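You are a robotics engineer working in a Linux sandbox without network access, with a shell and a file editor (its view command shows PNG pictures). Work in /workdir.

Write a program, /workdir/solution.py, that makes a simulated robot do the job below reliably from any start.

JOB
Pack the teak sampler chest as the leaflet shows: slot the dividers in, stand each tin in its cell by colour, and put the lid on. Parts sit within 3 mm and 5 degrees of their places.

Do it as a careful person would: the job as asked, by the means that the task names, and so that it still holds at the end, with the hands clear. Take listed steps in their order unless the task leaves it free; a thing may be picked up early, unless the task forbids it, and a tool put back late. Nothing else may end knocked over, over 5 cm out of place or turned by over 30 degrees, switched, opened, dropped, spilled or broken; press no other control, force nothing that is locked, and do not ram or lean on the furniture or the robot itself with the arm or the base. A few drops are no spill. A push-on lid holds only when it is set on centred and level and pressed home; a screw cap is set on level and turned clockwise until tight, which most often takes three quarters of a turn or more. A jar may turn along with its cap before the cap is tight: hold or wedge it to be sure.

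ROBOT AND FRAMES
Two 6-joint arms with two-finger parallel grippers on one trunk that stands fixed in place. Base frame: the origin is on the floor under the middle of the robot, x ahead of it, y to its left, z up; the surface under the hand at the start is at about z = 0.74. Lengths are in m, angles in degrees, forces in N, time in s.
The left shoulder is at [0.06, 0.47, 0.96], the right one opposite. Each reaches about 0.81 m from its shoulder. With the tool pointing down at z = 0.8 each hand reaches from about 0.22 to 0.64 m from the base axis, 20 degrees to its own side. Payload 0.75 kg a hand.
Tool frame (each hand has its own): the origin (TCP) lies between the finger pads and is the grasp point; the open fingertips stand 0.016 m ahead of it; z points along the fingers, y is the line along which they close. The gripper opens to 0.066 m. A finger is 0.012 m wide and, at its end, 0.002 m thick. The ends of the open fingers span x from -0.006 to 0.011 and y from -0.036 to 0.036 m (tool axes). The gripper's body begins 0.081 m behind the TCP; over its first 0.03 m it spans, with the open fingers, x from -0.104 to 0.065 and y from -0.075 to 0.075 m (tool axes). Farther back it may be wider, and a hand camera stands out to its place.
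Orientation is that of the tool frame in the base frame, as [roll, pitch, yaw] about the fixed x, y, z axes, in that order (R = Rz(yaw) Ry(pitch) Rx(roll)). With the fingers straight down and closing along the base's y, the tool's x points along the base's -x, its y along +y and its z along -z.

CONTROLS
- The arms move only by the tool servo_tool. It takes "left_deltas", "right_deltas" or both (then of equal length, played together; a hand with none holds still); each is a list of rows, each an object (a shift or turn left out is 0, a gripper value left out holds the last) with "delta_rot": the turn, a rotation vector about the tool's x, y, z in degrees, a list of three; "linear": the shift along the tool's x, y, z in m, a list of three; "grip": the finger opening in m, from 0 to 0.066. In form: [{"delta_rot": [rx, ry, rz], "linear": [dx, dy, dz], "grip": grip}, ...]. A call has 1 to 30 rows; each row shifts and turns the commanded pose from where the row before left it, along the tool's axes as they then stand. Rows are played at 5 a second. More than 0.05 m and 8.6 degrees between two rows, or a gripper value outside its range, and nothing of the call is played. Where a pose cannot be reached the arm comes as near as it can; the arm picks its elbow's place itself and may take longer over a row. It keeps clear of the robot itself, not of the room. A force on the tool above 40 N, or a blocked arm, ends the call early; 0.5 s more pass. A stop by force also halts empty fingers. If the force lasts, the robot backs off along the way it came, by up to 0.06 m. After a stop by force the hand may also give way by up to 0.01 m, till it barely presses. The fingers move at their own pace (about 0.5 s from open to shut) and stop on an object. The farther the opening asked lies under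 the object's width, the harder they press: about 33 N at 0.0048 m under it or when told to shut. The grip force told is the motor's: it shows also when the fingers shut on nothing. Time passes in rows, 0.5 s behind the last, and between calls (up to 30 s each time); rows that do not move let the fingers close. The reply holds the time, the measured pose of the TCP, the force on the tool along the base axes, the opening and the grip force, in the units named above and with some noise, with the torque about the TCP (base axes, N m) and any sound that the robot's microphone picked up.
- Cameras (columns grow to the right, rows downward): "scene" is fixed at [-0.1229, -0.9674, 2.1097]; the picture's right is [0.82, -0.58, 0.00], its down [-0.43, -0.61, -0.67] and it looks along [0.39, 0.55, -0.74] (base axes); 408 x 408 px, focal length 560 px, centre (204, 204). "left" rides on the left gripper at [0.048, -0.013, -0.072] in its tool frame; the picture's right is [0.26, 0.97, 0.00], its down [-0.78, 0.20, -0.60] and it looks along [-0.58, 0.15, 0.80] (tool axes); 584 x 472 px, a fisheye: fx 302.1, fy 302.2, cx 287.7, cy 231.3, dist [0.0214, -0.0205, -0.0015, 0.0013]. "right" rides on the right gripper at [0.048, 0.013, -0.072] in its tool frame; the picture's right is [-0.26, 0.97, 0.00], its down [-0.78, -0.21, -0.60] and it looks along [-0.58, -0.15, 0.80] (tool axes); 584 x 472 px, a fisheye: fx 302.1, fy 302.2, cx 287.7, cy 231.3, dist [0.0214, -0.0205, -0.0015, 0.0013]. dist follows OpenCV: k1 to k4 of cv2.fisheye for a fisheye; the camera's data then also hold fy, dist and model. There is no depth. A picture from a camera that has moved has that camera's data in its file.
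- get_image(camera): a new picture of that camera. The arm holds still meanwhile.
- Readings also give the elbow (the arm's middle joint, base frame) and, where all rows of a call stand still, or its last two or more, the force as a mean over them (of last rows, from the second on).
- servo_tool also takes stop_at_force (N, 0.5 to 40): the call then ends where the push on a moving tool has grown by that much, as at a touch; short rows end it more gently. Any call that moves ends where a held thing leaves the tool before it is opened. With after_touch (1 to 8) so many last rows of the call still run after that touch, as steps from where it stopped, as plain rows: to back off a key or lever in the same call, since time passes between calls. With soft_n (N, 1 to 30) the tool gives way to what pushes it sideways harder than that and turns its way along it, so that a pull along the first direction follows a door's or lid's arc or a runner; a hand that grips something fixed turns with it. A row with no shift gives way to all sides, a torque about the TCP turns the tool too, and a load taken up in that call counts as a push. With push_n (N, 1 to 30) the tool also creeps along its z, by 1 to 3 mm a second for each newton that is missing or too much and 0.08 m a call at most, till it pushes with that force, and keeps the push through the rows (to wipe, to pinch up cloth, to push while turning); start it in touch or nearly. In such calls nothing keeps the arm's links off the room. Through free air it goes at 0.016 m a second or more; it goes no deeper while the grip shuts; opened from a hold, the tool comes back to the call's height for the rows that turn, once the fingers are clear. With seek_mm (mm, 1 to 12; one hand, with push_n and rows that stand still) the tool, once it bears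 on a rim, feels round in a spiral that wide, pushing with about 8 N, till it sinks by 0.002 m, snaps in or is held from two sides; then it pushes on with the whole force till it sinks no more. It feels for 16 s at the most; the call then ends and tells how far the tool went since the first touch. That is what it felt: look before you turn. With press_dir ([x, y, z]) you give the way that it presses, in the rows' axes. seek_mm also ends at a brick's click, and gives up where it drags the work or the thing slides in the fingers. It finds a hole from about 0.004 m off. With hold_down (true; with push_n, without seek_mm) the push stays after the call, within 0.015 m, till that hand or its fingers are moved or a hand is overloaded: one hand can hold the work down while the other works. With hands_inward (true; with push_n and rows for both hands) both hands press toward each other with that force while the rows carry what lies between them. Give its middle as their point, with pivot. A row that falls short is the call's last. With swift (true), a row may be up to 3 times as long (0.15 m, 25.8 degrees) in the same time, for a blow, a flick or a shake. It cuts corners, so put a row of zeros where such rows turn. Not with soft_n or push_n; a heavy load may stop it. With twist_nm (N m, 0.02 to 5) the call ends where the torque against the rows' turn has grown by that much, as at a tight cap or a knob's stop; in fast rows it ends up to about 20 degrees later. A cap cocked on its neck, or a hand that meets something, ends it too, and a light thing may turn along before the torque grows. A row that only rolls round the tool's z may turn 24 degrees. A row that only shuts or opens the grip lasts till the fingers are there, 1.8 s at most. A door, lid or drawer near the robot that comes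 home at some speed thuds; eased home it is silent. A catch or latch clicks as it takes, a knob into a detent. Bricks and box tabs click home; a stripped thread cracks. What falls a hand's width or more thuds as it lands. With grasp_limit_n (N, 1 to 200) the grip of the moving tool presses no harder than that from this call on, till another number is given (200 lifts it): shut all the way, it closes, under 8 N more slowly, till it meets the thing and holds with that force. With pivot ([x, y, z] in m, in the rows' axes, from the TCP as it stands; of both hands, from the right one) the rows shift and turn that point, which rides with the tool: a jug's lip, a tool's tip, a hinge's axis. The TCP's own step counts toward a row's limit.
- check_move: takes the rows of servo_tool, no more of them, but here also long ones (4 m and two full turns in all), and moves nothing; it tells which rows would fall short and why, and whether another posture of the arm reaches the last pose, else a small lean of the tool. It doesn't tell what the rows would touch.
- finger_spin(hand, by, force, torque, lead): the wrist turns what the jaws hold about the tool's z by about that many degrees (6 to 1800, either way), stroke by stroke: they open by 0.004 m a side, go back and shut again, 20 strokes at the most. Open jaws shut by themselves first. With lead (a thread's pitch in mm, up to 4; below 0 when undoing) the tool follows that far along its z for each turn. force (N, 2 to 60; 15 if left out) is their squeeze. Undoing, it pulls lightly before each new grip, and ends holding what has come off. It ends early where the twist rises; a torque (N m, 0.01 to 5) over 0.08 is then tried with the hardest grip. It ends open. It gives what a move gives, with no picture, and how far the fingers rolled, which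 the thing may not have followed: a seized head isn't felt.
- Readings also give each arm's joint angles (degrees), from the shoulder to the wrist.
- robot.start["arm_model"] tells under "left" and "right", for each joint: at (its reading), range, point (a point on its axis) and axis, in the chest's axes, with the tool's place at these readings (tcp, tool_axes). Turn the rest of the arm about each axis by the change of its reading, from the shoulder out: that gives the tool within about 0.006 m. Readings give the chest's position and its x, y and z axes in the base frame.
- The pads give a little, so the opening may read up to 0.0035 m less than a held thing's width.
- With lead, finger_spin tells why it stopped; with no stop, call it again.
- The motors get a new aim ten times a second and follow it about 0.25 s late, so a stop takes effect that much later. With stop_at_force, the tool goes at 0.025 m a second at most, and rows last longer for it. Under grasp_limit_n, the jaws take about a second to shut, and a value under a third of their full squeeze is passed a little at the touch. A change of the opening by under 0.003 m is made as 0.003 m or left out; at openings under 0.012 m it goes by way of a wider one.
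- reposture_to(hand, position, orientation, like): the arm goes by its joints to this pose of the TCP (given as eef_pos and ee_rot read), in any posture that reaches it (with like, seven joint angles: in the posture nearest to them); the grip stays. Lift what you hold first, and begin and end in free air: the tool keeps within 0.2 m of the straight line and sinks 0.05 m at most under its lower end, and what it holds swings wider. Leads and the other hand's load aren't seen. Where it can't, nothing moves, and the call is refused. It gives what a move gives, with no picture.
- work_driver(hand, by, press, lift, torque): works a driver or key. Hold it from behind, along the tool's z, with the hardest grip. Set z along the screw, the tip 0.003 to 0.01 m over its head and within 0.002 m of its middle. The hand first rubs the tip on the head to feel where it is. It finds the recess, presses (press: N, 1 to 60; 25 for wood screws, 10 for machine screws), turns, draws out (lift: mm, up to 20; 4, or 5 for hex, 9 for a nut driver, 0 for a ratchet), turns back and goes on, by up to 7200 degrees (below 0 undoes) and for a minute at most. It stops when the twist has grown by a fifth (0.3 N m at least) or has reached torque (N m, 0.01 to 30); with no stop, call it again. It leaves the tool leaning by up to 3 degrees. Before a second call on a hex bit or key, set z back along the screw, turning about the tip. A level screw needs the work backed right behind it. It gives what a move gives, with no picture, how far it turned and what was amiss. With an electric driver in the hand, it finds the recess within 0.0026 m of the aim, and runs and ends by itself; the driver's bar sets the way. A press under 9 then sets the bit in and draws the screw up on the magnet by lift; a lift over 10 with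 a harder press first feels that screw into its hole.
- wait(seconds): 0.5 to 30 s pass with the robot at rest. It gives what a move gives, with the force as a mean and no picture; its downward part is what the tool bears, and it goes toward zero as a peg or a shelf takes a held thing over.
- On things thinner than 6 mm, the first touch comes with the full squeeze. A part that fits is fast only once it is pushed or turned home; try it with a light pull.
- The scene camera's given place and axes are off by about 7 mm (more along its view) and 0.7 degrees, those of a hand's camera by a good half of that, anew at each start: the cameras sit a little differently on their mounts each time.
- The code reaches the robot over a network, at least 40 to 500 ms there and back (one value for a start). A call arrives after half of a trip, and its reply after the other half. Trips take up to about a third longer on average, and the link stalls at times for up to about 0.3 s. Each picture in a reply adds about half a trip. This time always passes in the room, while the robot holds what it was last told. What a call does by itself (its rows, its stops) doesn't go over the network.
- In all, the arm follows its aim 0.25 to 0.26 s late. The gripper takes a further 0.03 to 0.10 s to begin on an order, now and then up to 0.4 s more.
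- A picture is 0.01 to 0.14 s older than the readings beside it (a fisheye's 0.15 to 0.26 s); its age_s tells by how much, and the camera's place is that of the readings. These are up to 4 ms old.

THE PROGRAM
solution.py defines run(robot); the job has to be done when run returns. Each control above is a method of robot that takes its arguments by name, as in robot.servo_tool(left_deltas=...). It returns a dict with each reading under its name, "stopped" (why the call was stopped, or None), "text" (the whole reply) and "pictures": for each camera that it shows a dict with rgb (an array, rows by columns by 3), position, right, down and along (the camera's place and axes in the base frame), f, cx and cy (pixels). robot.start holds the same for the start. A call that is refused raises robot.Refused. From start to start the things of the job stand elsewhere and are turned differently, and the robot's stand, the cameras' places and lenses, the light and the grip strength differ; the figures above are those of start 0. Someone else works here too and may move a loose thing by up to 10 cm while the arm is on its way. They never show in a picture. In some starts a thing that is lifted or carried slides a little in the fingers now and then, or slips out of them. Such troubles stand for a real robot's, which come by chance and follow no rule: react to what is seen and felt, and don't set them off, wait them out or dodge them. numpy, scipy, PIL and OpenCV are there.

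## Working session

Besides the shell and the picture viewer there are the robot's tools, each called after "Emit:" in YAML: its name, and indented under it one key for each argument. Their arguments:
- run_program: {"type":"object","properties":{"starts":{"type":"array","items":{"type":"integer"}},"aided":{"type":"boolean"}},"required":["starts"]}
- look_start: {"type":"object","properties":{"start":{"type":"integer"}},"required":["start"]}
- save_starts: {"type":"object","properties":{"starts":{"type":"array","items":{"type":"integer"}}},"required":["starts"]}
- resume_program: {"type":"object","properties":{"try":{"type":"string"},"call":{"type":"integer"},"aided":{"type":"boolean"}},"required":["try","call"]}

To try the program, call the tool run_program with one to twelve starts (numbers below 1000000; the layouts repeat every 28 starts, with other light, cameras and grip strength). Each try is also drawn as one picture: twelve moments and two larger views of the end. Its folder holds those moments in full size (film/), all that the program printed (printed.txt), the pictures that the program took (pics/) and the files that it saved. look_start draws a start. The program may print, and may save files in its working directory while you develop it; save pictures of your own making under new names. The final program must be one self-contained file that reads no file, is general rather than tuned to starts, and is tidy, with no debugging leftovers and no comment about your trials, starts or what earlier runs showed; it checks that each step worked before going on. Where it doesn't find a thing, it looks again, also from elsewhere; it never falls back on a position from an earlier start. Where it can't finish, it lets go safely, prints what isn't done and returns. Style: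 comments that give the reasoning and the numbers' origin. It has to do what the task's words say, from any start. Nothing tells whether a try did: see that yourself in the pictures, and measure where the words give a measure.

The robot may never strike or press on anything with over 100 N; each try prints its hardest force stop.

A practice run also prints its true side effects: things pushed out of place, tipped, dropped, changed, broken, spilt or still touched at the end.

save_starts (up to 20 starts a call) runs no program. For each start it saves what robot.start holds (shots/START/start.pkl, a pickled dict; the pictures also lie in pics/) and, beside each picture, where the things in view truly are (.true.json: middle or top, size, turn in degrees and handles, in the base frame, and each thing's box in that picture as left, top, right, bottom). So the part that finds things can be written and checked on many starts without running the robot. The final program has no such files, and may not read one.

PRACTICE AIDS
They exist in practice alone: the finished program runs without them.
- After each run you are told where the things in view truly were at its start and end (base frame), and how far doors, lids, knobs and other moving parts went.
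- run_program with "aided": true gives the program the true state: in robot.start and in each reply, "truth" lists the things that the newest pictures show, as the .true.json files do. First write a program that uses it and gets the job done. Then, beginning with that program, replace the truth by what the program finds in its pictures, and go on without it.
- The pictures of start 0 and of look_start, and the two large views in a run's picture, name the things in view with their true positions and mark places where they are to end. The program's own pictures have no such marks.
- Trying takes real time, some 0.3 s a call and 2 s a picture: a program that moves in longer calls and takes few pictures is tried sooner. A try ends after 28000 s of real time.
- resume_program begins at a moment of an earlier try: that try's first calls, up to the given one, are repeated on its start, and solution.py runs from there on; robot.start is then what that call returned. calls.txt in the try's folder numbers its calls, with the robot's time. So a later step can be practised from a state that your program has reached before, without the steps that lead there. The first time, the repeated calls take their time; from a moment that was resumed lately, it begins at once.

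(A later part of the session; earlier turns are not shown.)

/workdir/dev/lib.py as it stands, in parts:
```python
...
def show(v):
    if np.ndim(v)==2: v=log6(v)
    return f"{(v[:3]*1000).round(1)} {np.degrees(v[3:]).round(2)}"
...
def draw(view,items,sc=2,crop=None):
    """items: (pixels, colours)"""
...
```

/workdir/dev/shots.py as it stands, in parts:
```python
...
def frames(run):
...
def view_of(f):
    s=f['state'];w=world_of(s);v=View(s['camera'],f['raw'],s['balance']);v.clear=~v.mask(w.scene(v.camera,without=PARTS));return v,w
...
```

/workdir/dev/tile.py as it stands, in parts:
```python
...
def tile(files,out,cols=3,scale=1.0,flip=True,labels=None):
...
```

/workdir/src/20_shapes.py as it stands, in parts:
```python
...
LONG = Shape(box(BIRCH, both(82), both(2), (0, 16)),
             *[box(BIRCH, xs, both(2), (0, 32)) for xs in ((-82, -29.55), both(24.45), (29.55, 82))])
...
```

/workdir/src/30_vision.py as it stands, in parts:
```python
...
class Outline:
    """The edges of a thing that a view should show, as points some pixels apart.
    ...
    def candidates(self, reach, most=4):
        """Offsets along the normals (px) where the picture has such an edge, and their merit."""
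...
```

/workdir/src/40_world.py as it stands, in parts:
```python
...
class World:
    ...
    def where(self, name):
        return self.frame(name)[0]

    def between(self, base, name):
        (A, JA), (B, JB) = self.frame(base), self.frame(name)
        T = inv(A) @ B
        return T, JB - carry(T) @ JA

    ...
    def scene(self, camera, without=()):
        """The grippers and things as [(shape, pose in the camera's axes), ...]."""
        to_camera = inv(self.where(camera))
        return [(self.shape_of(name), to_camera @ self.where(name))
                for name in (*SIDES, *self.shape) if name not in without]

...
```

```bash
cd /workdir/dev && python3 story.py '019_start1' | cut -c1-150 | tail -n +6; python3 story.py '019_start16' | cut -c1-130 | tail -n +6 | head -90
```

```text
8     spotted second short divider [0.538 0.124 0.744] True 0 0.67
8     spotted red tin [ 0.6   -0.204  0.743] True 0 0.92
8 pick chest right lean 16 
16   gripped 11.8 of 11.7 miss 1.9 0.6
25   final [] 
29 front 0.12 0.23 -1.0
29 pick long divider left lean 0 
36   gripped 3.2 of 4.0 miss 0.9 0.6
40 DROPPED long divider 0
40 search long divider
42     spotted lid [0.539 0.295 0.743] True 0 0.87
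42     spotted long divider [0.537 0.154 0.756] False 92 0.71
44 pick long divider left lean 24 fallen
47     spotted second short divider [0.533 0.117 0.741] True 4 0.66
47 SETBACK the long divider or a neighbour has been moved
47 pick long divider left lean 16 fallen
54   gripped 31.4 of 32.1 miss 0.5 0.5
57 hand over long divider strain 0.54 [-70.  38.  62.  67.  83.  55.] [33. 44. 62. 67. 76. 78.]
70   gripped 3.2 of 4.0 miss 1.4 0.5
77 carry long divider
92   dipped to 35.0: 35.7 [-0.4  0.  34.7]
109   dipped to 35.0: 35.9 [ 2.   0.1 33.2]
118   dipped to 35.0: 34.4 [ 1.3 -0.2 31.6]
131   dipped to 35.0: 31.9 [ 0.9 -0.2 30. ]
133     wider long divider 0.44 0.66 [-4.   0.6  7.4  0.1  4.5 -0.3]
134     wider long divider 0.25 0.75 [ 5.   0.1 -6.9  0.2 -4.4  0. ]
134   pushed -0.8 [-0.1 -0.4 -0.9]
141   final [] lon[ 0.3 -0.  -0.3]
141 pick first short divider left lean 0 
155   gripped 3.2 of 4.0 miss 0.9 0.2
159 DROPPED first short divider 0
159 search first short divider
161     spotted first short divider [0.552 0.206 0.752] False 91 0.89
163 pick first short divider left lean 0 fallen
176   gripped 31.4 of 32.0 miss 0.7 0.3
179 hand over first short divider strain 0.57 [-32.  42.  62. -63.  74.  81.] [ 71.  40.  66. -71.  74. -50.]
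192   gripped 3.2 of 4.0 miss 0.5 0.3
199 carry first short divider
216   dipped to 35.0: 30.4 [ 0.6 -0.4 30. ]
219   pushed -2.1 [-0.3  0.6 -2.8]
226   final [] fir[-0.1  0.6  0.1]
226 pick second short divider left lean 0 
229     wider lid 0.13 0.65 [-5.6 -9.7 -3.7 -2.  -0.   0.4]
243   gripped 3.2 of 4.0 miss 0.7 0.1
247 DROPPED second short divider 0
247 search second short divider
249     wider lid 0.32 0.90 [ 4.5 11.1  5.   0.9 -0.1 -0. ]
249     spotted second short divider [0.515 0.069 0.751] False 100 0.72
251 pick second short divider right lean 24 fallen
271   gripped 31.4 of 32.2 miss 5.4 0.8
272 hand over second short divider strain 0.56 [ 60.  20.  88. -55.  38. -66.] [-33.  36.  71. -63.  66.  62.]
293   gripped 3.2 of 4.0 miss 2.0 0.4
300 carry second short divider
315   dipped to 35.0: 31.1 [-0.5 -0.5 30.8]
318   pushed -0.8 [-0.1 -0.8 -1. ]
325   final [] sec[-0.3 -0.5  0.1]
8     spotted second short divider [0.543 0.19  0.744] True 0 0.74
8     spotted red tin [ 0.586 -0.251  0.742] True 0 0.92
8 pick chest right lean 12 
16   gripped 11.5 of 11.7 miss 2.4 0.3
25   final [] 
29 front 0.12 0.17 -1.0
29 pick long divider left lean 0 
40   gripped 3.1 of 4.0 miss 0.5 0.2
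44 DROPPED long divider 0
44 search long divider
46     spotted lid [0.56  0.291 0.743] True 0 0.69
46     spotted long divider [0.536 0.155 0.752] False 1 0.77
48     spotted long divider [0.548 0.181 0.752] False 92 0.69
52 pick long divider left lean 16 fallen
63   gripped 31.2 of 32.0 miss 0.4 0.6
66 hand over long divider strain 0.45 [-32.  33.  78. -56.  77.  44.] [ 64.  28.  74. -41.  50. -44.]
77   gripped 3.1 of 4.0 miss 0.4 0.1
84 carry long divider
111   dipped to 35.0: 34.0 [-0.9 -0.  30.7]
126   dipped to 35.0: 32.0 [ 0.2 -0.1 31.7]
129     wider long divider 0.50 0.72 [-4.2 -0.2  1.5  0.3  0.3  1. ]
129   pushed 1.1 [4. 1. 0.]
136   final [] lon[0.5 0.2 0.4]
136 pick first short divider left lean 0 
152   gripped 3.1 of 4.0 miss 0.5 0.2
156 DROPPED first short divider 0
156 search first short divider
158     spotted first short divider [0.538 0.116 0.759] False 89 0.91
160 pick first short divider left lean 0 fallen
182   gripped 31.2 of 32.2 miss 1.6 0.5
184 hand over first short divider strain 0.50 [-62.  25.  85.  58.  42.  53.] [ 37.  28.  83.  62.  52. -50.]
200   gripped 3.1 of 4.0 miss 1.7 0.2
207 carry first short divider
234   dipped to 35.0: 31.8 [ 0.6 -0.4 31.6]
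237   pushed -1.0 [-0.1 -0.4 -1.1]
243   final [] fir[-0.  -0.4  0.1]
243 pick second short divider left lean 0 
259   gripped 3.1 of 4.0 miss 1.2 0.3
263 DROPPED second short divider 0
263 search second short divider
265     spotted second short divider [0.541 0.202 0.759] False 113 0.84
267 pick second short divider left lean 0 fallen
278 STOPPED ["left joints allow a turn about the tool's z of: [190.0, -150.0]", 'stops so far: 1, the hardest at 44 N', 'stopped i
279 SETBACK the left arm was stopped
279 pick second short divider left lean 0 fallen
291 STOPPED ["left joints allow a turn about the tool's z of: [190.0, -150.0]", 'stops so far: 2, the hardest at 50 N', 'stopped i
292 SETBACK the left arm was stopped
292 pick second short divider left lean 24 fallen
296     wider lid 0.31 0.78 [-12.8   8.2  -0.3   0.5   0.2   0.3]
298     wider lid 0.30 0.59 [-19.7   7.6  -3.6   0.6   1.8   0.6]
298     wider second short divider 0.11 0.64 [-16.4  -1.3  -7.4   1.1   0.2  -0.4]
300     wider lid 0.30 0.61 [-16.7   7.8  -2.6   0.    1.4   1.1]
300     wider second short divider 0.09 0.67 [-15.5  -2.3  -7.5   0.6   0.6  -0.1]
302     wider lid 0.24 0.60 [-14.    7.1  -1.2   0.1   0.1   0.3]
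302     wider second short divider 0.09 0.68 [-13.9  -2.4  -6.5   0.5   0.3   0. ]
304 STOPPED ["left joints allow a turn about the tool's z of: [220.0, -130.0]", 'stops so far: 3, the hardest at 50 N', 'stopped i
305 SETBACK the left arm was stopped
305 pick second short divider left lean 8 fallen
309     wider lid 0.25 0.63 [-20.9  15.1   0.5  -0.1  -0.7   0.1]
309     wider second short divider 0.03 0.83 [-25.8  -7.3 -12.1  -0.1   0.1   0.1]
311     wider lid 0.26 0.59 [-14.5   9.6   0.7  -0.2  -0.2  -0.8]
311     wider second short divider 0.09 0.66 [-11.7  -3.6  -8.4   0.5  -0.8   0.6]
311 SETBACK the second short divider does not lie right for this hold
311 pick second short divider left lean 16 fallen
315     wider lid 0.46 0.60 [ 1.6 -0.4  2.8  0.6 -1.7  0.9]
321 STOPPED ["left joints allow a turn about the tool's z of: [210.0, -140.0]", 'stops so far: 4, the hardest at 50 N', 'stopped i
322 SETBACK the left arm was stopped
322 pick second short divider left lean 24 fallen
324     wider lid 0.32 0.75 [  2.5 -10.9   0.3  -0.5   0.1  -2.1]
333     wider second short divider 0.30 0.49 [-2.4  4.   7.3 -0.3 -1.2 -0.1]
335 SETBACK the second short divider or a neighbour has been moved
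335 search second short divider
338     wider lid 0.26 0.77 [ -0.1 -23.7   1.4  -0.8  -0.1  -5.1]
338     spotted second short divider [0.651 0.152 0.745] False 90 0.82
340 pick second short divider left lean 40 fallen
351 STOPPED ["left joints allow a turn about the tool's z of: [250.0, -100.0]", 'stops so far: 5, the hardest at 50 N', 'stopped i
352 SETBACK the left arm was stopped
352 pick second short divider left lean 32 fallen
355 STOPPED ["left joints allow a turn about the tool's z of: [220.0, -130.0]", 'stops so far: 6, the hardest at 50 N', 'stopped i
356 SETBACK the left arm was stopped
356 pick second short divider left lean 32 fallen
359 STOPPED ["left joints allow a turn about the tool's z of: [220.0, -130.0]", 'stops so far: 7, the hardest at 50 N', 'stopped i
360 SETBACK the left arm was stopped
360 pick second short divider left lean 24 fallen
363 STOPPED ["left joints allow a turn about the tool's z of: [200.0, -140.0]", 'stops so far: 8, the hardest at 50 N', 'stopped i
364 SETBACK the left arm was stopped
364 pick second short divider left lean 24 fallen
367 STOPPED ["left joints allow a turn about the tool's z of: [200.0, -140.0]", 'stops so far: 9, the hardest at 50 N', 'stopped i
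368 SETBACK the left arm was stopped
368 pick second short divider left lean 24 fallen
```

```bash
cd /workdir/dev && python3 story.py '019_start3' | cut -c1-110 | tail -n +8 | grep -v "wider lid" | awk 'NR<=135'
```

```text
8 pick chest right lean 20 
16   gripped 11.5 of 11.7 miss 3.5 0.3
25   final [] 
29 front 0.11 0.21 -1.0
29 pick long divider left lean 4 
38   gripped 3.2 of 4.0 miss 1.4 0.2
42 DROPPED long divider 0
42 search long divider
44     spotted long divider [0.558 0.167 0.756] False 88 0.81
46     wider second short divider 0.42 0.74 [-1.1 -4.   0.   0.1 -0.1  0.3]
46 pick long divider left lean 16 fallen
56   gripped 31.4 of 32.2 miss 1.2 0.3
58 hand over long divider strain 0.42 [-39.  26.  77. -53.  67. -28.] [36. 33. 70. 52. 63. 46.]
69   gripped 3.2 of 4.0 miss 0.8 0.2
76 carry long divider
93   dipped to 35.0: 31.3 [ 0.7  0.1 30.6]
95     wider long divider 0.49 0.82 [-1.9  1.5 11.2 -0.8 -0.7 -0. ]
96     wider long divider 0.07 0.65 [ -3.1  -0.4 -12.4   0.2  -0.8  -0.3]
96   pushed -0.4 [ 4.9 -0.3 -2.8]
103   final [] lon[ 4.1 -0.1  0.3]
103 pick long divider right lean 0 
115   gripped 3.2 of 4.0 miss 1.2 0.2
118   pushed -0.5 [-0.3  0.6 -0.5]
125   final ['long divider'] lon[-0.3  0.6  0. ]
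125 search long divider
127     spotted long divider [ 0.316 -0.003  0.75 ] False 6 0.83
127     spotted red tin [ 0.59  -0.238  0.743] True 0 0.80
127     spotted green tin [ 0.51  -0.239  0.743] True 0 0.91
135 pick long divider right lean 0 
146     wider long divider 0.41 0.55 [ 3.5 -3.9 -0.9  0.4 -1.1 -0. ]
152   gripped 3.2 of 4.0 miss 2.7 0.5
155   pushed 1.3 [0.9 0.1 0.5]
158     wider long divider 0.47 0.79 [-2.6  1.4 11.2 -0.6 -0.1 -0.1]
159     wider long divider 0.11 0.58 [  0.4  -0.3 -10.5   0.    0.8  -0.1]
159   pressed -0.7 [ 1.  0. -1.]
166   final [] lon[-0.1  0.6 -0.3]
166 pick first short divider left lean 0 
181   gripped 3.2 of 4.0 miss 0.6 0.4
185 DROPPED first short divider 0
185 search first short divider
187     spotted first short divider [0.561 0.122 0.75 ] False 5 0.60
189 pick first short divider left lean 12 
207   gripped 3.2 of 4.0 miss 1.6 0.2
209 carry first short divider
229   dipped to 35.0: 29.6 [-0.6 -0.7 28.7]
232   pushed -1.2 [ 0.1  0.6 -1.3]
238   final [] fir[0.2 0.6 0.3]
238 pick second short divider left lean 8 
243     spotted second short divider [0.559 0.196 0.746] True 1 0.78
243 SETBACK the second short divider or a neighbour has been moved
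243 pick second short divider left lean 0 
251   gripped 3.2 of 4.0 miss 0.9 0.2
   SOUND 422.6 heard thud
255 DROPPED second short divider 0
255 search second short divider
257     spotted second short divider [0.557 0.205 0.761] False 104 0.66
259 pick second short divider left lean 0 fallen
270 STOPPED ["left joints allow a turn about the tool's z of: [200.0, -140.0]", 'stops so far: 1, the hardest 
271 SETBACK the left arm was stopped
271 pick second short divider left lean 0 fallen
279     spotted lid [0.583 0.273 0.744] True 1 0.77
279 SETBACK the second short divider or a neighbour has been moved
279 search second short divider
282     spotted second short divider [0.599 0.18  0.76 ] False 117 0.72
284 pick second short divider left lean 0 fallen
295 STOPPED ["left joints allow a turn about the tool's z of: [210.0, -140.0]", 'stops so far: 2, the hardest 
296 SETBACK the left arm was stopped
296 pick second short divider left lean 0 fallen
302     wider second short divider 0.09 0.68 [ 11.4   4.9 -10.2  -0.7  -0.2   0.9]
302 SETBACK the second short divider does not lie right for this hold
302 pick second short divider left lean 0 fallen
307     wider second short divider 0.18 0.70 [-2.5 -7.5  7.9 -0.  -1.8 -1.7]
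312 STOPPED ["left joints allow a turn about the tool's z of: [210.0, -130.0]", 'stops so far: 3, the hardest 
313 SETBACK the left arm was stopped
313 pick second short divider left lean 0 fallen
318 SETBACK the second short divider or a neighbour has been moved
318 search second short divider
323     spotted second short divider [ 0.33  -0.004  0.787] False 6 0.66
325     spotted second short divider [0.308 0.018 0.778] False 11 0.81
329     spotted second short divider [0.26  0.012 0.746] False 22 0.80
329 pick second short divider left lean 16 
334 SETBACK the second short divider or a neighbour has been moved
334 search second short divider
338     spotted second short divider [ 0.309 -0.03   0.743] False 29 0.77
338     spotted yellow tin [ 0.591 -0.317  0.743] True 0 0.79
338     spotted blue tin [ 0.511 -0.318  0.743] True 0 0.83
346 pick second short divider right lean 0 
353     wider second short divider 0.36 0.49 [-10.1  -6.5  -0.6 -13.2   1.4   0.3]
360   gripped 3.2 of 4.0 miss 0.6 0.7
362     wider second short divider 0.45 0.69 [11.4 -0.3  5.2 -0.2 -4.4  0.3]
362 carry second short divider
374   dipped to 35.0: 32.9 [ 0.7  0.4 32.6]
377   pushed 5.9 [-0.  -0.9  5.1]
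381   pressed 6.5 [-0.1 -0.8  5.5]
392   dipped to 6.5: 5.5 [0.7 1.5 4.5]
401   dipped to 6.5: 2.1 [0.4 0.4 1.7]
404   pushed 1.7 [-1.3  0.5  1.3]
408   pressed 2.3 [-1.9  1.2  1.3]
415   dipped to 2.3: 0.8 [0.1 0.4 0.6]
418   pushed 0.5 [-1.   0.7  0.3]
425   final ['long divider', 'first short divider'] sec[-5.7  0.8  0.3]
425 pick second short divider left lean 12 
445   gripped 3.2 of 4.0 miss 1.7 0.4
450     wider second short divider 0.42 0.68 [13.3  0.8  4.8 -0.3 -9.8  1.1]
450 carry second short divider
457     wider second short divider 0.25 0.49 [ 3.   0.9  3.9  0.  -7.7  2.6]
478   dipped to 35.0: 35.1 [ 0.1 -0.1 34. ]
495   dipped to 35.0: 35.7 [-0.3 -1.4 34.5]
510   dipped to 35.0: 32.9 [-0.4 -0.4 31.9]
513   pushed 7.5 [-0.1  2.   6.1]
522   dipped to 7.5: 6.5 [0.5 1.4 5.8]
531   dipped to 7.5: 7.1 [0.  0.6 5.4]
544   dipped to 7.5: 5.2 [ 0.1 -0.4  4.6]
547   pushed 4.2 [ 0.6 -0.5  3.5]
551   pressed 5.0 [2.  0.6 4.6]
552 SETBACK the second short divider does not go in
554 carry second short divider
574   dipped to 35.0: 28.5 [-1.7 -0.8 28.4]
577   pushed 3.8 [-1.4  4.3  3.3]
581   pressed 4.3 [-1.3  4.1  3.6]
596   dipped to 4.3: 3.8 [0.4 0.6 3.7]
607   dipped to 4.3: 4.5 [0.5 0.3 3.8]
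626   dipped to 4.3: 4.7 [0.3 1.  3.5]
643   dipped to 4.3: 4.7 [0.8 1.1 4.1]
656   dipped to 4.3: 4.0 [0.5 0.8 3.9]
657 SETBACK the second short divider does not go in
659 carry second short divider
659 SETBACK the second short divider cannot be put in as it is held
659 put down second short divider
668   final ['long divider', 'first short divider'] 
668 search second short divider
670     spotted second short divider [0.311 0.162 0.747] False 3 0.69
672 pick second short divider left lean 0 fallen
682   gripped 3.2 of 4.0 miss 1.0 0.3
685 hand over second short divider strain 0.92 [ -35.   33.  100. -115.   61.   75.] [ 33.  37.  93. 114.  68.
```

```bash
cd /workdir/dev && python3 shots.py 019_start3 "[92,93,95,96,103,125,257,259,264,269]" 5 0.66; python3 story.py '015_*' | grep -c "wider.*divider"; python3 story.py '015_*' | grep "wider.*divider"; python3 story.py 019_start3 sl 56 125 | grep -v "tin\|short\|lid" | cut -c1-80 | tail -42
```

```text
5
11     wider long divider 0.44 0.64 [ -8.  -20.7  -0.1  -0.1   1.1  -6.4]
63     wider long divider 0.34 0.68 [-5.2  0.2 -1.5 -0.1  2.  -0. ]
129     wider second short divider 0.22 0.81 [ 0.1 -7.   1.4 -0.6  0.   0.3]
70     wider long divider 0.30 0.57 [-0.5  0.  -1.6  0.  -4.1  0. ]
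97     wider long divider 0.29 0.71 [ 0.8 -0.  -2.5 -0.1  1.6 -0.1]
80     see long divider (0.79, 85)
83     see chest (0.72, 263)
83     see long divider (0.91, 111)
84     see chest (0.63, 148)
84     see long divider (0.78, 78)
86     see chest (0.69, 268)
86     see long divider (0.86, 110)
88     see chest (0.71, 266)
88     see long divider (0.82, 110)
90     see chest (0.71, 266)
90     see long divider (0.84, 111)
92     see chest (0.68, 262)
92     see long divider (0.75, 112)
93     see chest (0.61, 142)
93     see long divider (0.78, 76)
93   dipped to 35.0: 31.3 [ 0.7  0.1 30.6]
95     see chest (0.67, 270)
95     wider long divider 0.49 0.82 [-1.9  1.5 11.2 -0.8 -0.7 -0. ]
95     see long divider (0.82, 103)
96     see chest (0.63, 180)
96     wider long divider 0.07 0.65 [ -3.1  -0.4 -12.4   0.2  -0.8  -0.3]
96     see long divider (0.65, 20)
96   pushed -0.4 [ 4.9 -0.3 -2.8]
103     see chest (0.81, 261)
103     see long divider (0.57, 144)
103   final [] lon[ 4.1 -0.1  0.3]
103     plan right cost 4 surcharge 0 lean 0
103 pick long divider right lean 0 
108     see long divider (0.7, 157)
110     see long divider (0.68, 204)
112     see long divider (0.62, 216)
114     see long divider (0.62, 217)
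115   gripped 3.2 of 4.0 miss 1.2 0.2
117     see chest (0.67, 271)
117     see long divider (0.57, 53)
118     see chest (0.63, 192)
118     see long divider (0.61, 31)
118   pushed -0.5 [-0.3  0.6 -0.5]
125     see chest (0.82, 265)
125     see long divider (0.31, 78)
125   final ['long divider'] lon[-0.3  0.6  0. ]
125 search long divider
```

View /workdir/out/t.png

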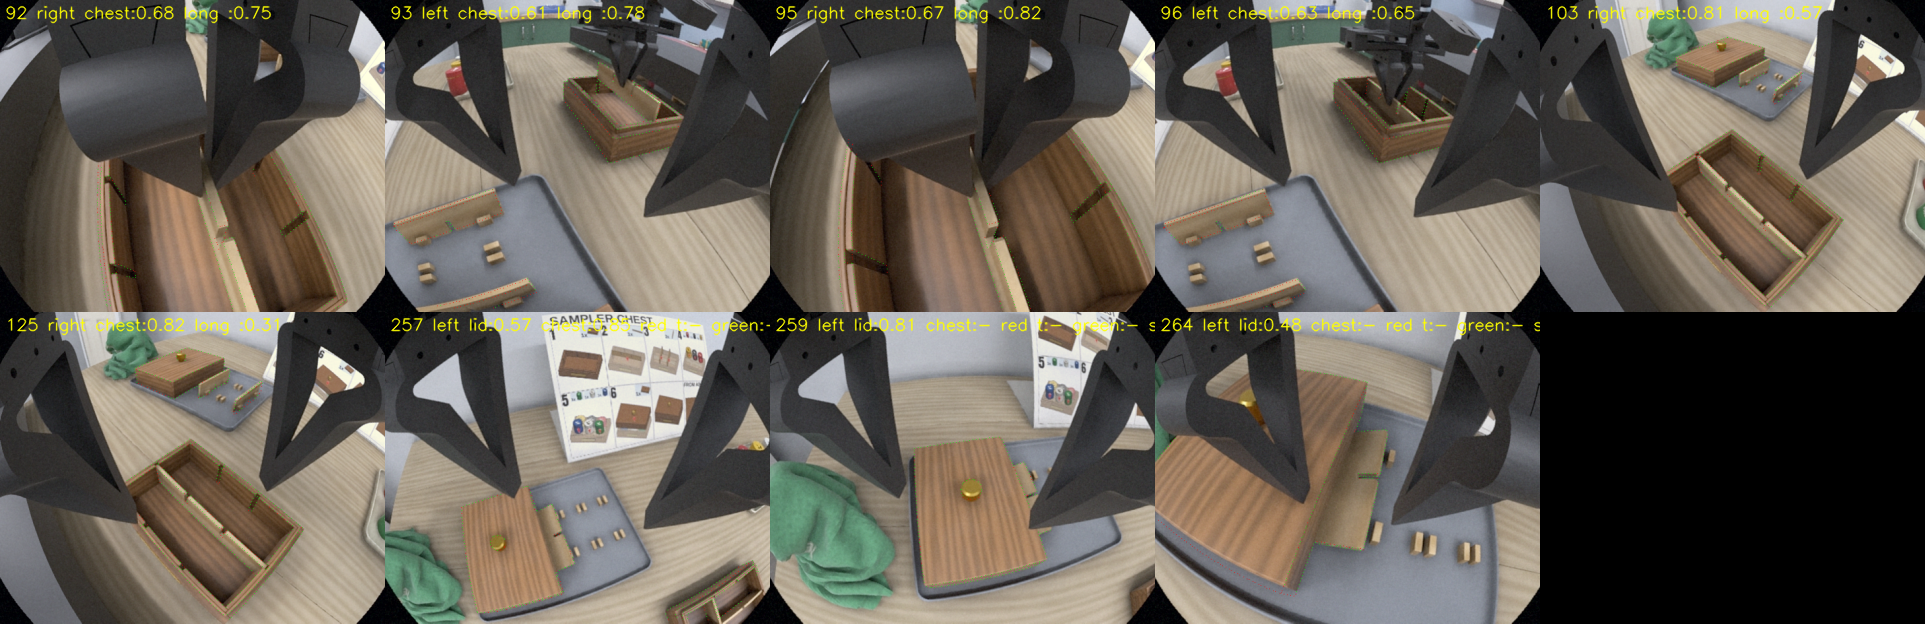

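```bash
cd /workdir/dev && cat > z.py <<'E'
from shots import *
F=frames('019_start3');ims=[];labs=[]
for c,ctr in ((125,(330,170)),(103,(330,170)),(95,(240,90)),(117,(240,90))):
    f=F[c];v,w=view_of(f)
    s=[k for k in f['see'] if k['thing']=='long divider'][0]
    T=s['before'] if c in(95,) else s['sighting']['pose']
    o=Outline(v,LONG,T,w.scene(v.camera,['long divider']),3);off,mer=o.candidates(2,3);sup=(mer*np.exp(-.5*(off/.8)**2)).max(1)
    ims.append(draw(v,[(o.pixels,np.where(sup[:,None]>.2,[[0,255,0]],[[0,0,255]]))],4,(o.pixels.mean(0),720,760)));labs.append(str(c))
    t=f['truth'];a=np.radians(t['teak chest']['yaw']);print(c,t['long divider']['centre'],t['teak chest']['centre'],show(w.between('chest','long divider')[0]))
tile(ims,'/workdir/out/t.png',4,0.68,flip=False,labels=labs)
E
python3 z.py
```

```text
125 [0.317, -0.007, 0.768] [0.316, -0.007, 0.764] [-0.3  0.6 13. ] [  0.  -0. 180.]
103 [0.316, -0.008, 0.768] [0.316, -0.008, 0.764] [ 4.1 -0.1 13.3] [  -0.18    0.78 -179.98]
95 [0.316, -0.008, 0.768] [0.316, -0.008, 0.764] [ 2.  -0.8 22.6] [  -1.36    0.92 -179.66]
117 [0.317, -0.007, 0.768] [0.316, -0.007, 0.764] [ 0.2  0.7 11.3] [   1.89   -1.98 -179.92]
```

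View /workdir/out/t.png

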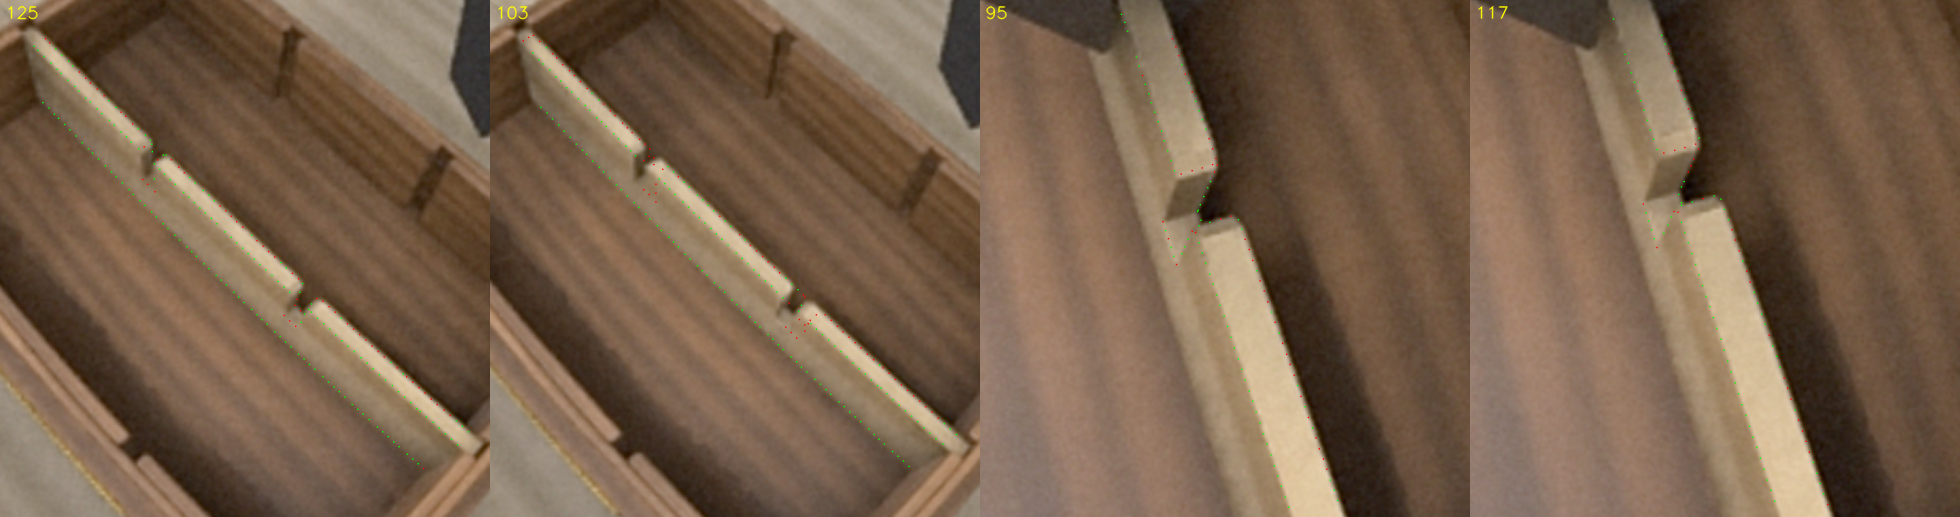

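```bash
cd /workdir && wc -l src/* && cat src/10_geometry* src/20_shapes*
```

```text
  124 src/10_geometry.py
  115 src/20_shapes.py
  307 src/30_vision.py
  129 src/40_world.py
  154 src/50_arm.py
   96 src/60_parts.py
  275 src/70_eyes.py
  221 src/75_hands.py
  289 src/80_job.py
 1710 total
from collections import Counter, namedtuple
from contextlib import suppress
from dataclasses import dataclass
from functools import lru_cache
from itertools import product

import cv2
import numpy as np
from scipy import ndimage
from scipy.spatial import ConvexHull
from scipy.spatial.transform import Rotation

cv2.setNumThreads(1)
MM, DEG = 1e-3, np.pi / 180
TABLE = 0.74


# ---------------------------------------------------------------------------
# Poses are 4 x 4 matrices; a small change of a pose is a shift and a rotation
# vector, both in the pose's own axes.
# ---------------------------------------------------------------------------

def pose(place=(0, 0, 0), axes=np.eye(3)):
    T = np.eye(4)
    T[:3, :3], T[:3, 3] = axes, place
    return T


def inv(T):
    return pose(-T[:3, :3].T @ T[:3, 3], T[:3, :3].T)


def apply(T, points):
    return np.asarray(points) @ T[:3, :3].T + T[:3, 3]


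def exp6(change):
    return pose(change[:3], cv2.Rodrigues(np.array(change[3:], float))[0])


def log6(T):
    return np.r_[T[:3, 3], Rotation.from_matrix(T[:3, :3]).as_rotvec()]


def rot_y(a):
    return np.array([[np.cos(a), 0, np.sin(a)], [0, 1, 0], [-np.sin(a), 0, np.cos(a)]])


def rot_z(a):
    return np.array([[np.cos(a), -np.sin(a), 0], [np.sin(a), np.cos(a), 0], [0, 0, 1]])


def flat(x, y, z, yaw=0.0):
    return pose((x, y, z), rot_z(yaw))


def yaw_of(T):
    return np.arctan2(T[1, 0], T[0, 0])


def wrap(angle, period=2 * np.pi):
    return (angle + period / 2) % period - period / 2


def ramp(x, zero, one):
    return np.clip((x - zero) / (one - zero), 0, 1)


def carry(T):
    """Turns a small change given in a frame into the same change in T's axes."""
    R, (x, y, z) = T[:3, :3], T[:3, 3]
    cross = np.array([[0, -z, y], [z, 0, -x], [-y, x, 0]])
    return np.block([[R.T, -R.T @ cross], [np.zeros((3, 3)), R.T]])


def carried(covariance, T):
    return carry(T) @ covariance @ carry(T).T


# ---------------------------------------------------------------------------
# The arm: three links and a ball wrist, as in robot.start["arm_model"].
# ---------------------------------------------------------------------------

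SHOULDER = {"left": np.array([0.06, 0.47, 0.96]), "right": np.array([0.06, -0.47, 0.96])}
UPPER_ARM, FOREARM, HAND = np.array([0.06, 0, 0.3]), 0.3, 0.1997


def joint_frames(side, q):
    """The frame that each joint turns, and last the tool's."""
    waist = pose(SHOULDER[side], rot_z(q[0]))
    shoulder = waist @ pose(axes=rot_y(q[1]))
    elbow = shoulder @ pose(UPPER_ARM, rot_y(q[2]))
    forearm = elbow @ pose((0, 0, FOREARM), rot_z(q[3]))
    wrist = forearm @ pose(axes=rot_y(q[4]))
    return waist, shoulder, elbow, forearm, wrist, wrist @ pose((0, 0, HAND), rot_z(q[5]))


def tool_pose(side, q):
    return joint_frames(side, q)[-1]


def joints_for(side, T):
    """Elbow-up joint angles; the elbow is straight where T lies too far."""
    w = T[:3, 3] - HAND * T[:3, 2] - SHOULDER[side]
    upper, kink = np.linalg.norm(UPPER_ARM), np.arctan2(UPPER_ARM[0], UPPER_ARM[2])
    bend = np.arccos(np.clip((w @ w - upper ** 2 - FOREARM ** 2) / (2 * upper * FOREARM), -1, 1))
    waist = np.arctan2(w[1], w[0])
    shoulder = (np.arctan2(np.hypot(w[0], w[1]), w[2]) - kink
                - np.arctan2(FOREARM * np.sin(bend), upper + FOREARM * np.cos(bend)))
    M = (rot_z(waist) @ rot_y(shoulder + bend + kink)).T @ T[:3, :3]
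    return np.array([waist, shoulder, bend + kink, np.arctan2(M[1, 2], M[0, 2]),
                     np.arccos(np.clip(M[2, 2], -1, 1)), np.arctan2(M[2, 1], -M[2, 0])])


def joint_jacobian(side, q):
    """The tool's small change, in its own axes, for each joint's."""
    frames = joint_frames(side, q)
    return np.stack([carry(inv(frame) @ frames[-1])[:, 3 + axis]
                     for frame, axis in zip(frames, (2, 1, 1, 2, 1, 2))], 1)


def pointing(yaw, lean=0.0):
    """Tool axes with the fingers down, the camera looking toward yaw, leant that way."""
    return rot_z(yaw) @ rot_y(-lean) @ np.diag([-1.0, 1, -1])


# ---------------------------------------------------------------------------
# Shapes: unions of convex solids, each of one stuff, in mm about the middle
# of the thing's foot.
# ---------------------------------------------------------------------------

(NOTHING, ROBOT, TEAK, GROOVE, BIRCH, BRASS,
 YELLOW, BLACK, RED, BLUE, WHITE, GREEN) = range(12)
STEP = 1.0 * MM


class Shape:
    def __init__(self, *solids):
        planes, points, along, faces, owner = [], [], [], [], []
        for number, (_, corners) in enumerate(solids):
            corners = np.array(corners) * MM
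            hull = ConvexHull(corners)
            own, face = np.unique(hull.equations.round(7), axis=0, return_inverse=True)
            face = face.ravel()
            planes.append(own)
            for i, k in np.argwhere(face[:, None] < face[hull.neighbors]):
                a, b = corners[np.delete(hull.simplices[i], k)]
                count = int(np.ceil(np.linalg.norm(b - a) / STEP))
                points.append(a + np.outer((np.arange(count) + 0.5) / count, b - a))
                along += [(b - a) / count] * count
                faces += [own[[face[i], face[hull.neighbors[i, k]]], :3]] * count
                owner += [number] * count
        self.stuff = np.array([stuff for stuff, _ in solids])
        self.corners = np.vstack([corners for _, corners in solids]) * MM
        self.planes = np.vstack(planes).astype("f4")
        self.solid = np.repeat(np.arange(len(solids)), [len(p) for p in planes])
        self.first = np.searchsorted(self.solid, np.arange(len(solids)))
        self.points, self.along = np.vstack(points), np.array(along)
        self.faces, self.owner = np.array(faces), np.array(owner)
        self.sharp = (self.faces[:, 0] * self.faces[:, 1]).sum(1) < 0.5
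        self.middle = (self.corners.min(0) + self.corners.max(0)) / 2
        self.radius = np.linalg.norm(self.corners - self.middle, axis=1).max()

    def cast(self, eye, rays):
        """Depth (inf for a miss), solid and normal of the face that each ray meets."""
        slope = self.planes[:, :3] @ rays.T.astype("f4")
        slope[slope == 0] = 1e-9
        t = -(self.planes @ np.r_[eye, 1].astype("f4"))[:, None] / slope
        entering = np.where(slope < 0, t, -np.inf)
        enter = np.maximum.reduceat(entering, self.first)
        leave = np.minimum.reduceat(np.where(slope > 0, t, np.inf), self.first)
        enter[(enter > leave) | (enter < 0)] = np.inf
        solid = enter.argmin(0)
        plane = np.where(self.solid[:, None] == solid, entering, -np.inf).argmax(0)
        return enter.min(0), solid, self.planes[plane, :3]

    def gap(self, points):
        """How far at least the nearest of these points lies outside."""
        return np.maximum.reduceat(self.planes[:, :3] @ points.T + self.planes[:, 3:], self.first).min()


def box(stuff, xs, ys, zs):
    return stuff, [(x, y, z) for x in xs for y in ys for z in zs]


def turned(stuff, *rings, sides=28):
    """A round solid from (radius, height) rings."""
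    angles = np.arange(sides) * 2 * np.pi / sides
    grow = 2 / (1 + np.cos(np.pi / sides))
    return stuff, [(grow * r * np.cos(a), grow * r * np.sin(a), z) for r, z in rings for a in angles]


def both(v):
    return -v, v


def chest_shape():
    """182 x 128 on 3 mm feet: a shoulder at 40, a lip up to 48, six grooves 5 wide."""
    solids = [box(TEAK, both(91), both(64), (3.1, 12.7))]
    for s in (-1, 1):
        solids += [box(TEAK, (s * 84, s * 91), both(64), (3.1, 40)),
                   box(TEAK, both(91), (s * 57, s * 64), (3.1, 40)),
                   box(TEAK, (s * 79.3, s * 85.3), both(58.3), (5, 48)),
                   box(TEAK, both(85.3), (s * 52.3, s * 58.3), (5, 48)),
                   box(GROOVE, (s * 79.25, s * 83), both(2.6), (12.7, 48.05))]
        solids += [box(GROOVE, (x - 2.6, x + 2.6), (s * 52.25, s * 56), (12.7, 48.05)) for x in both(27)]
    return Shape(*solids)


CHEST = chest_shape()
# The long divider is notched from above, the short ones from below.
LONG = Shape(box(BIRCH, both(82), both(2), (0, 16)),
             *[box(BIRCH, xs, both(2), (0, 32)) for xs in ((-82, -29.55), both(24.45), (29.55, 82))])
SHORT = Shape(box(BIRCH, both(55), both(2), (16, 32)),
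              *[box(BIRCH, xs, both(2), (0, 32)) for xs in ((-55, -2.55), (2.55, 55))])
LID = Shape(box(TEAK, both(91), both(64), (0, 40)), turned(BRASS, (9, 39), (9, 54), sides=16),
            turned(BRASS, (11, 54), (11, 60), (9, 62), sides=16))


def tin_shape(colour):
    return Shape(turned(colour, (21.5, 0), (21.5, 46)), turned(colour, (22.5, 46), (22.5, 58)))


@lru_cache(8)
def gripper_shape(opening):
    """Two fingers, each a wedge on a root, and the body; measured from their outlines."""
    wedge = [(8.64, 0, 16), (-1.2, 0, 16), (8.64, 2, 16), (-1.2, 2, 16), (19.03, 24.37, -36.06),
             (19.03, 4, -36.06), (-27.03, 7.12, -56), (-22, 24.37, -50)]
    root = [(x, y, z) for y in (6.9, 24.4) for x, z in
            ((19, -36), (27.9, -46), (29, -52), (19, -65), (19, -85), (-16.5, -85), (-16.5, -56))]
    return Shape(*[(ROBOT, (np.array(part) + (0, opening / MM / 2, 0)) * (1, side, 1))
                   for side in (1, -1) for part in (wedge, root)],
                 box(ROBOT, (-104, 65), both(75), (-150, -81)))


def bulk(opening):
    """Points that outline a gripper with its camera, and the camera's view toward the pads."""
    camera = [*product((30, 50, 70), (-30, -10, 10, 30), (-81, -58)), *np.linspace((48, 0, -72), (20, 0, -30), 5)]
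    return np.vstack([gripper_shape(opening).points[::5], np.array(camera) * MM])
```

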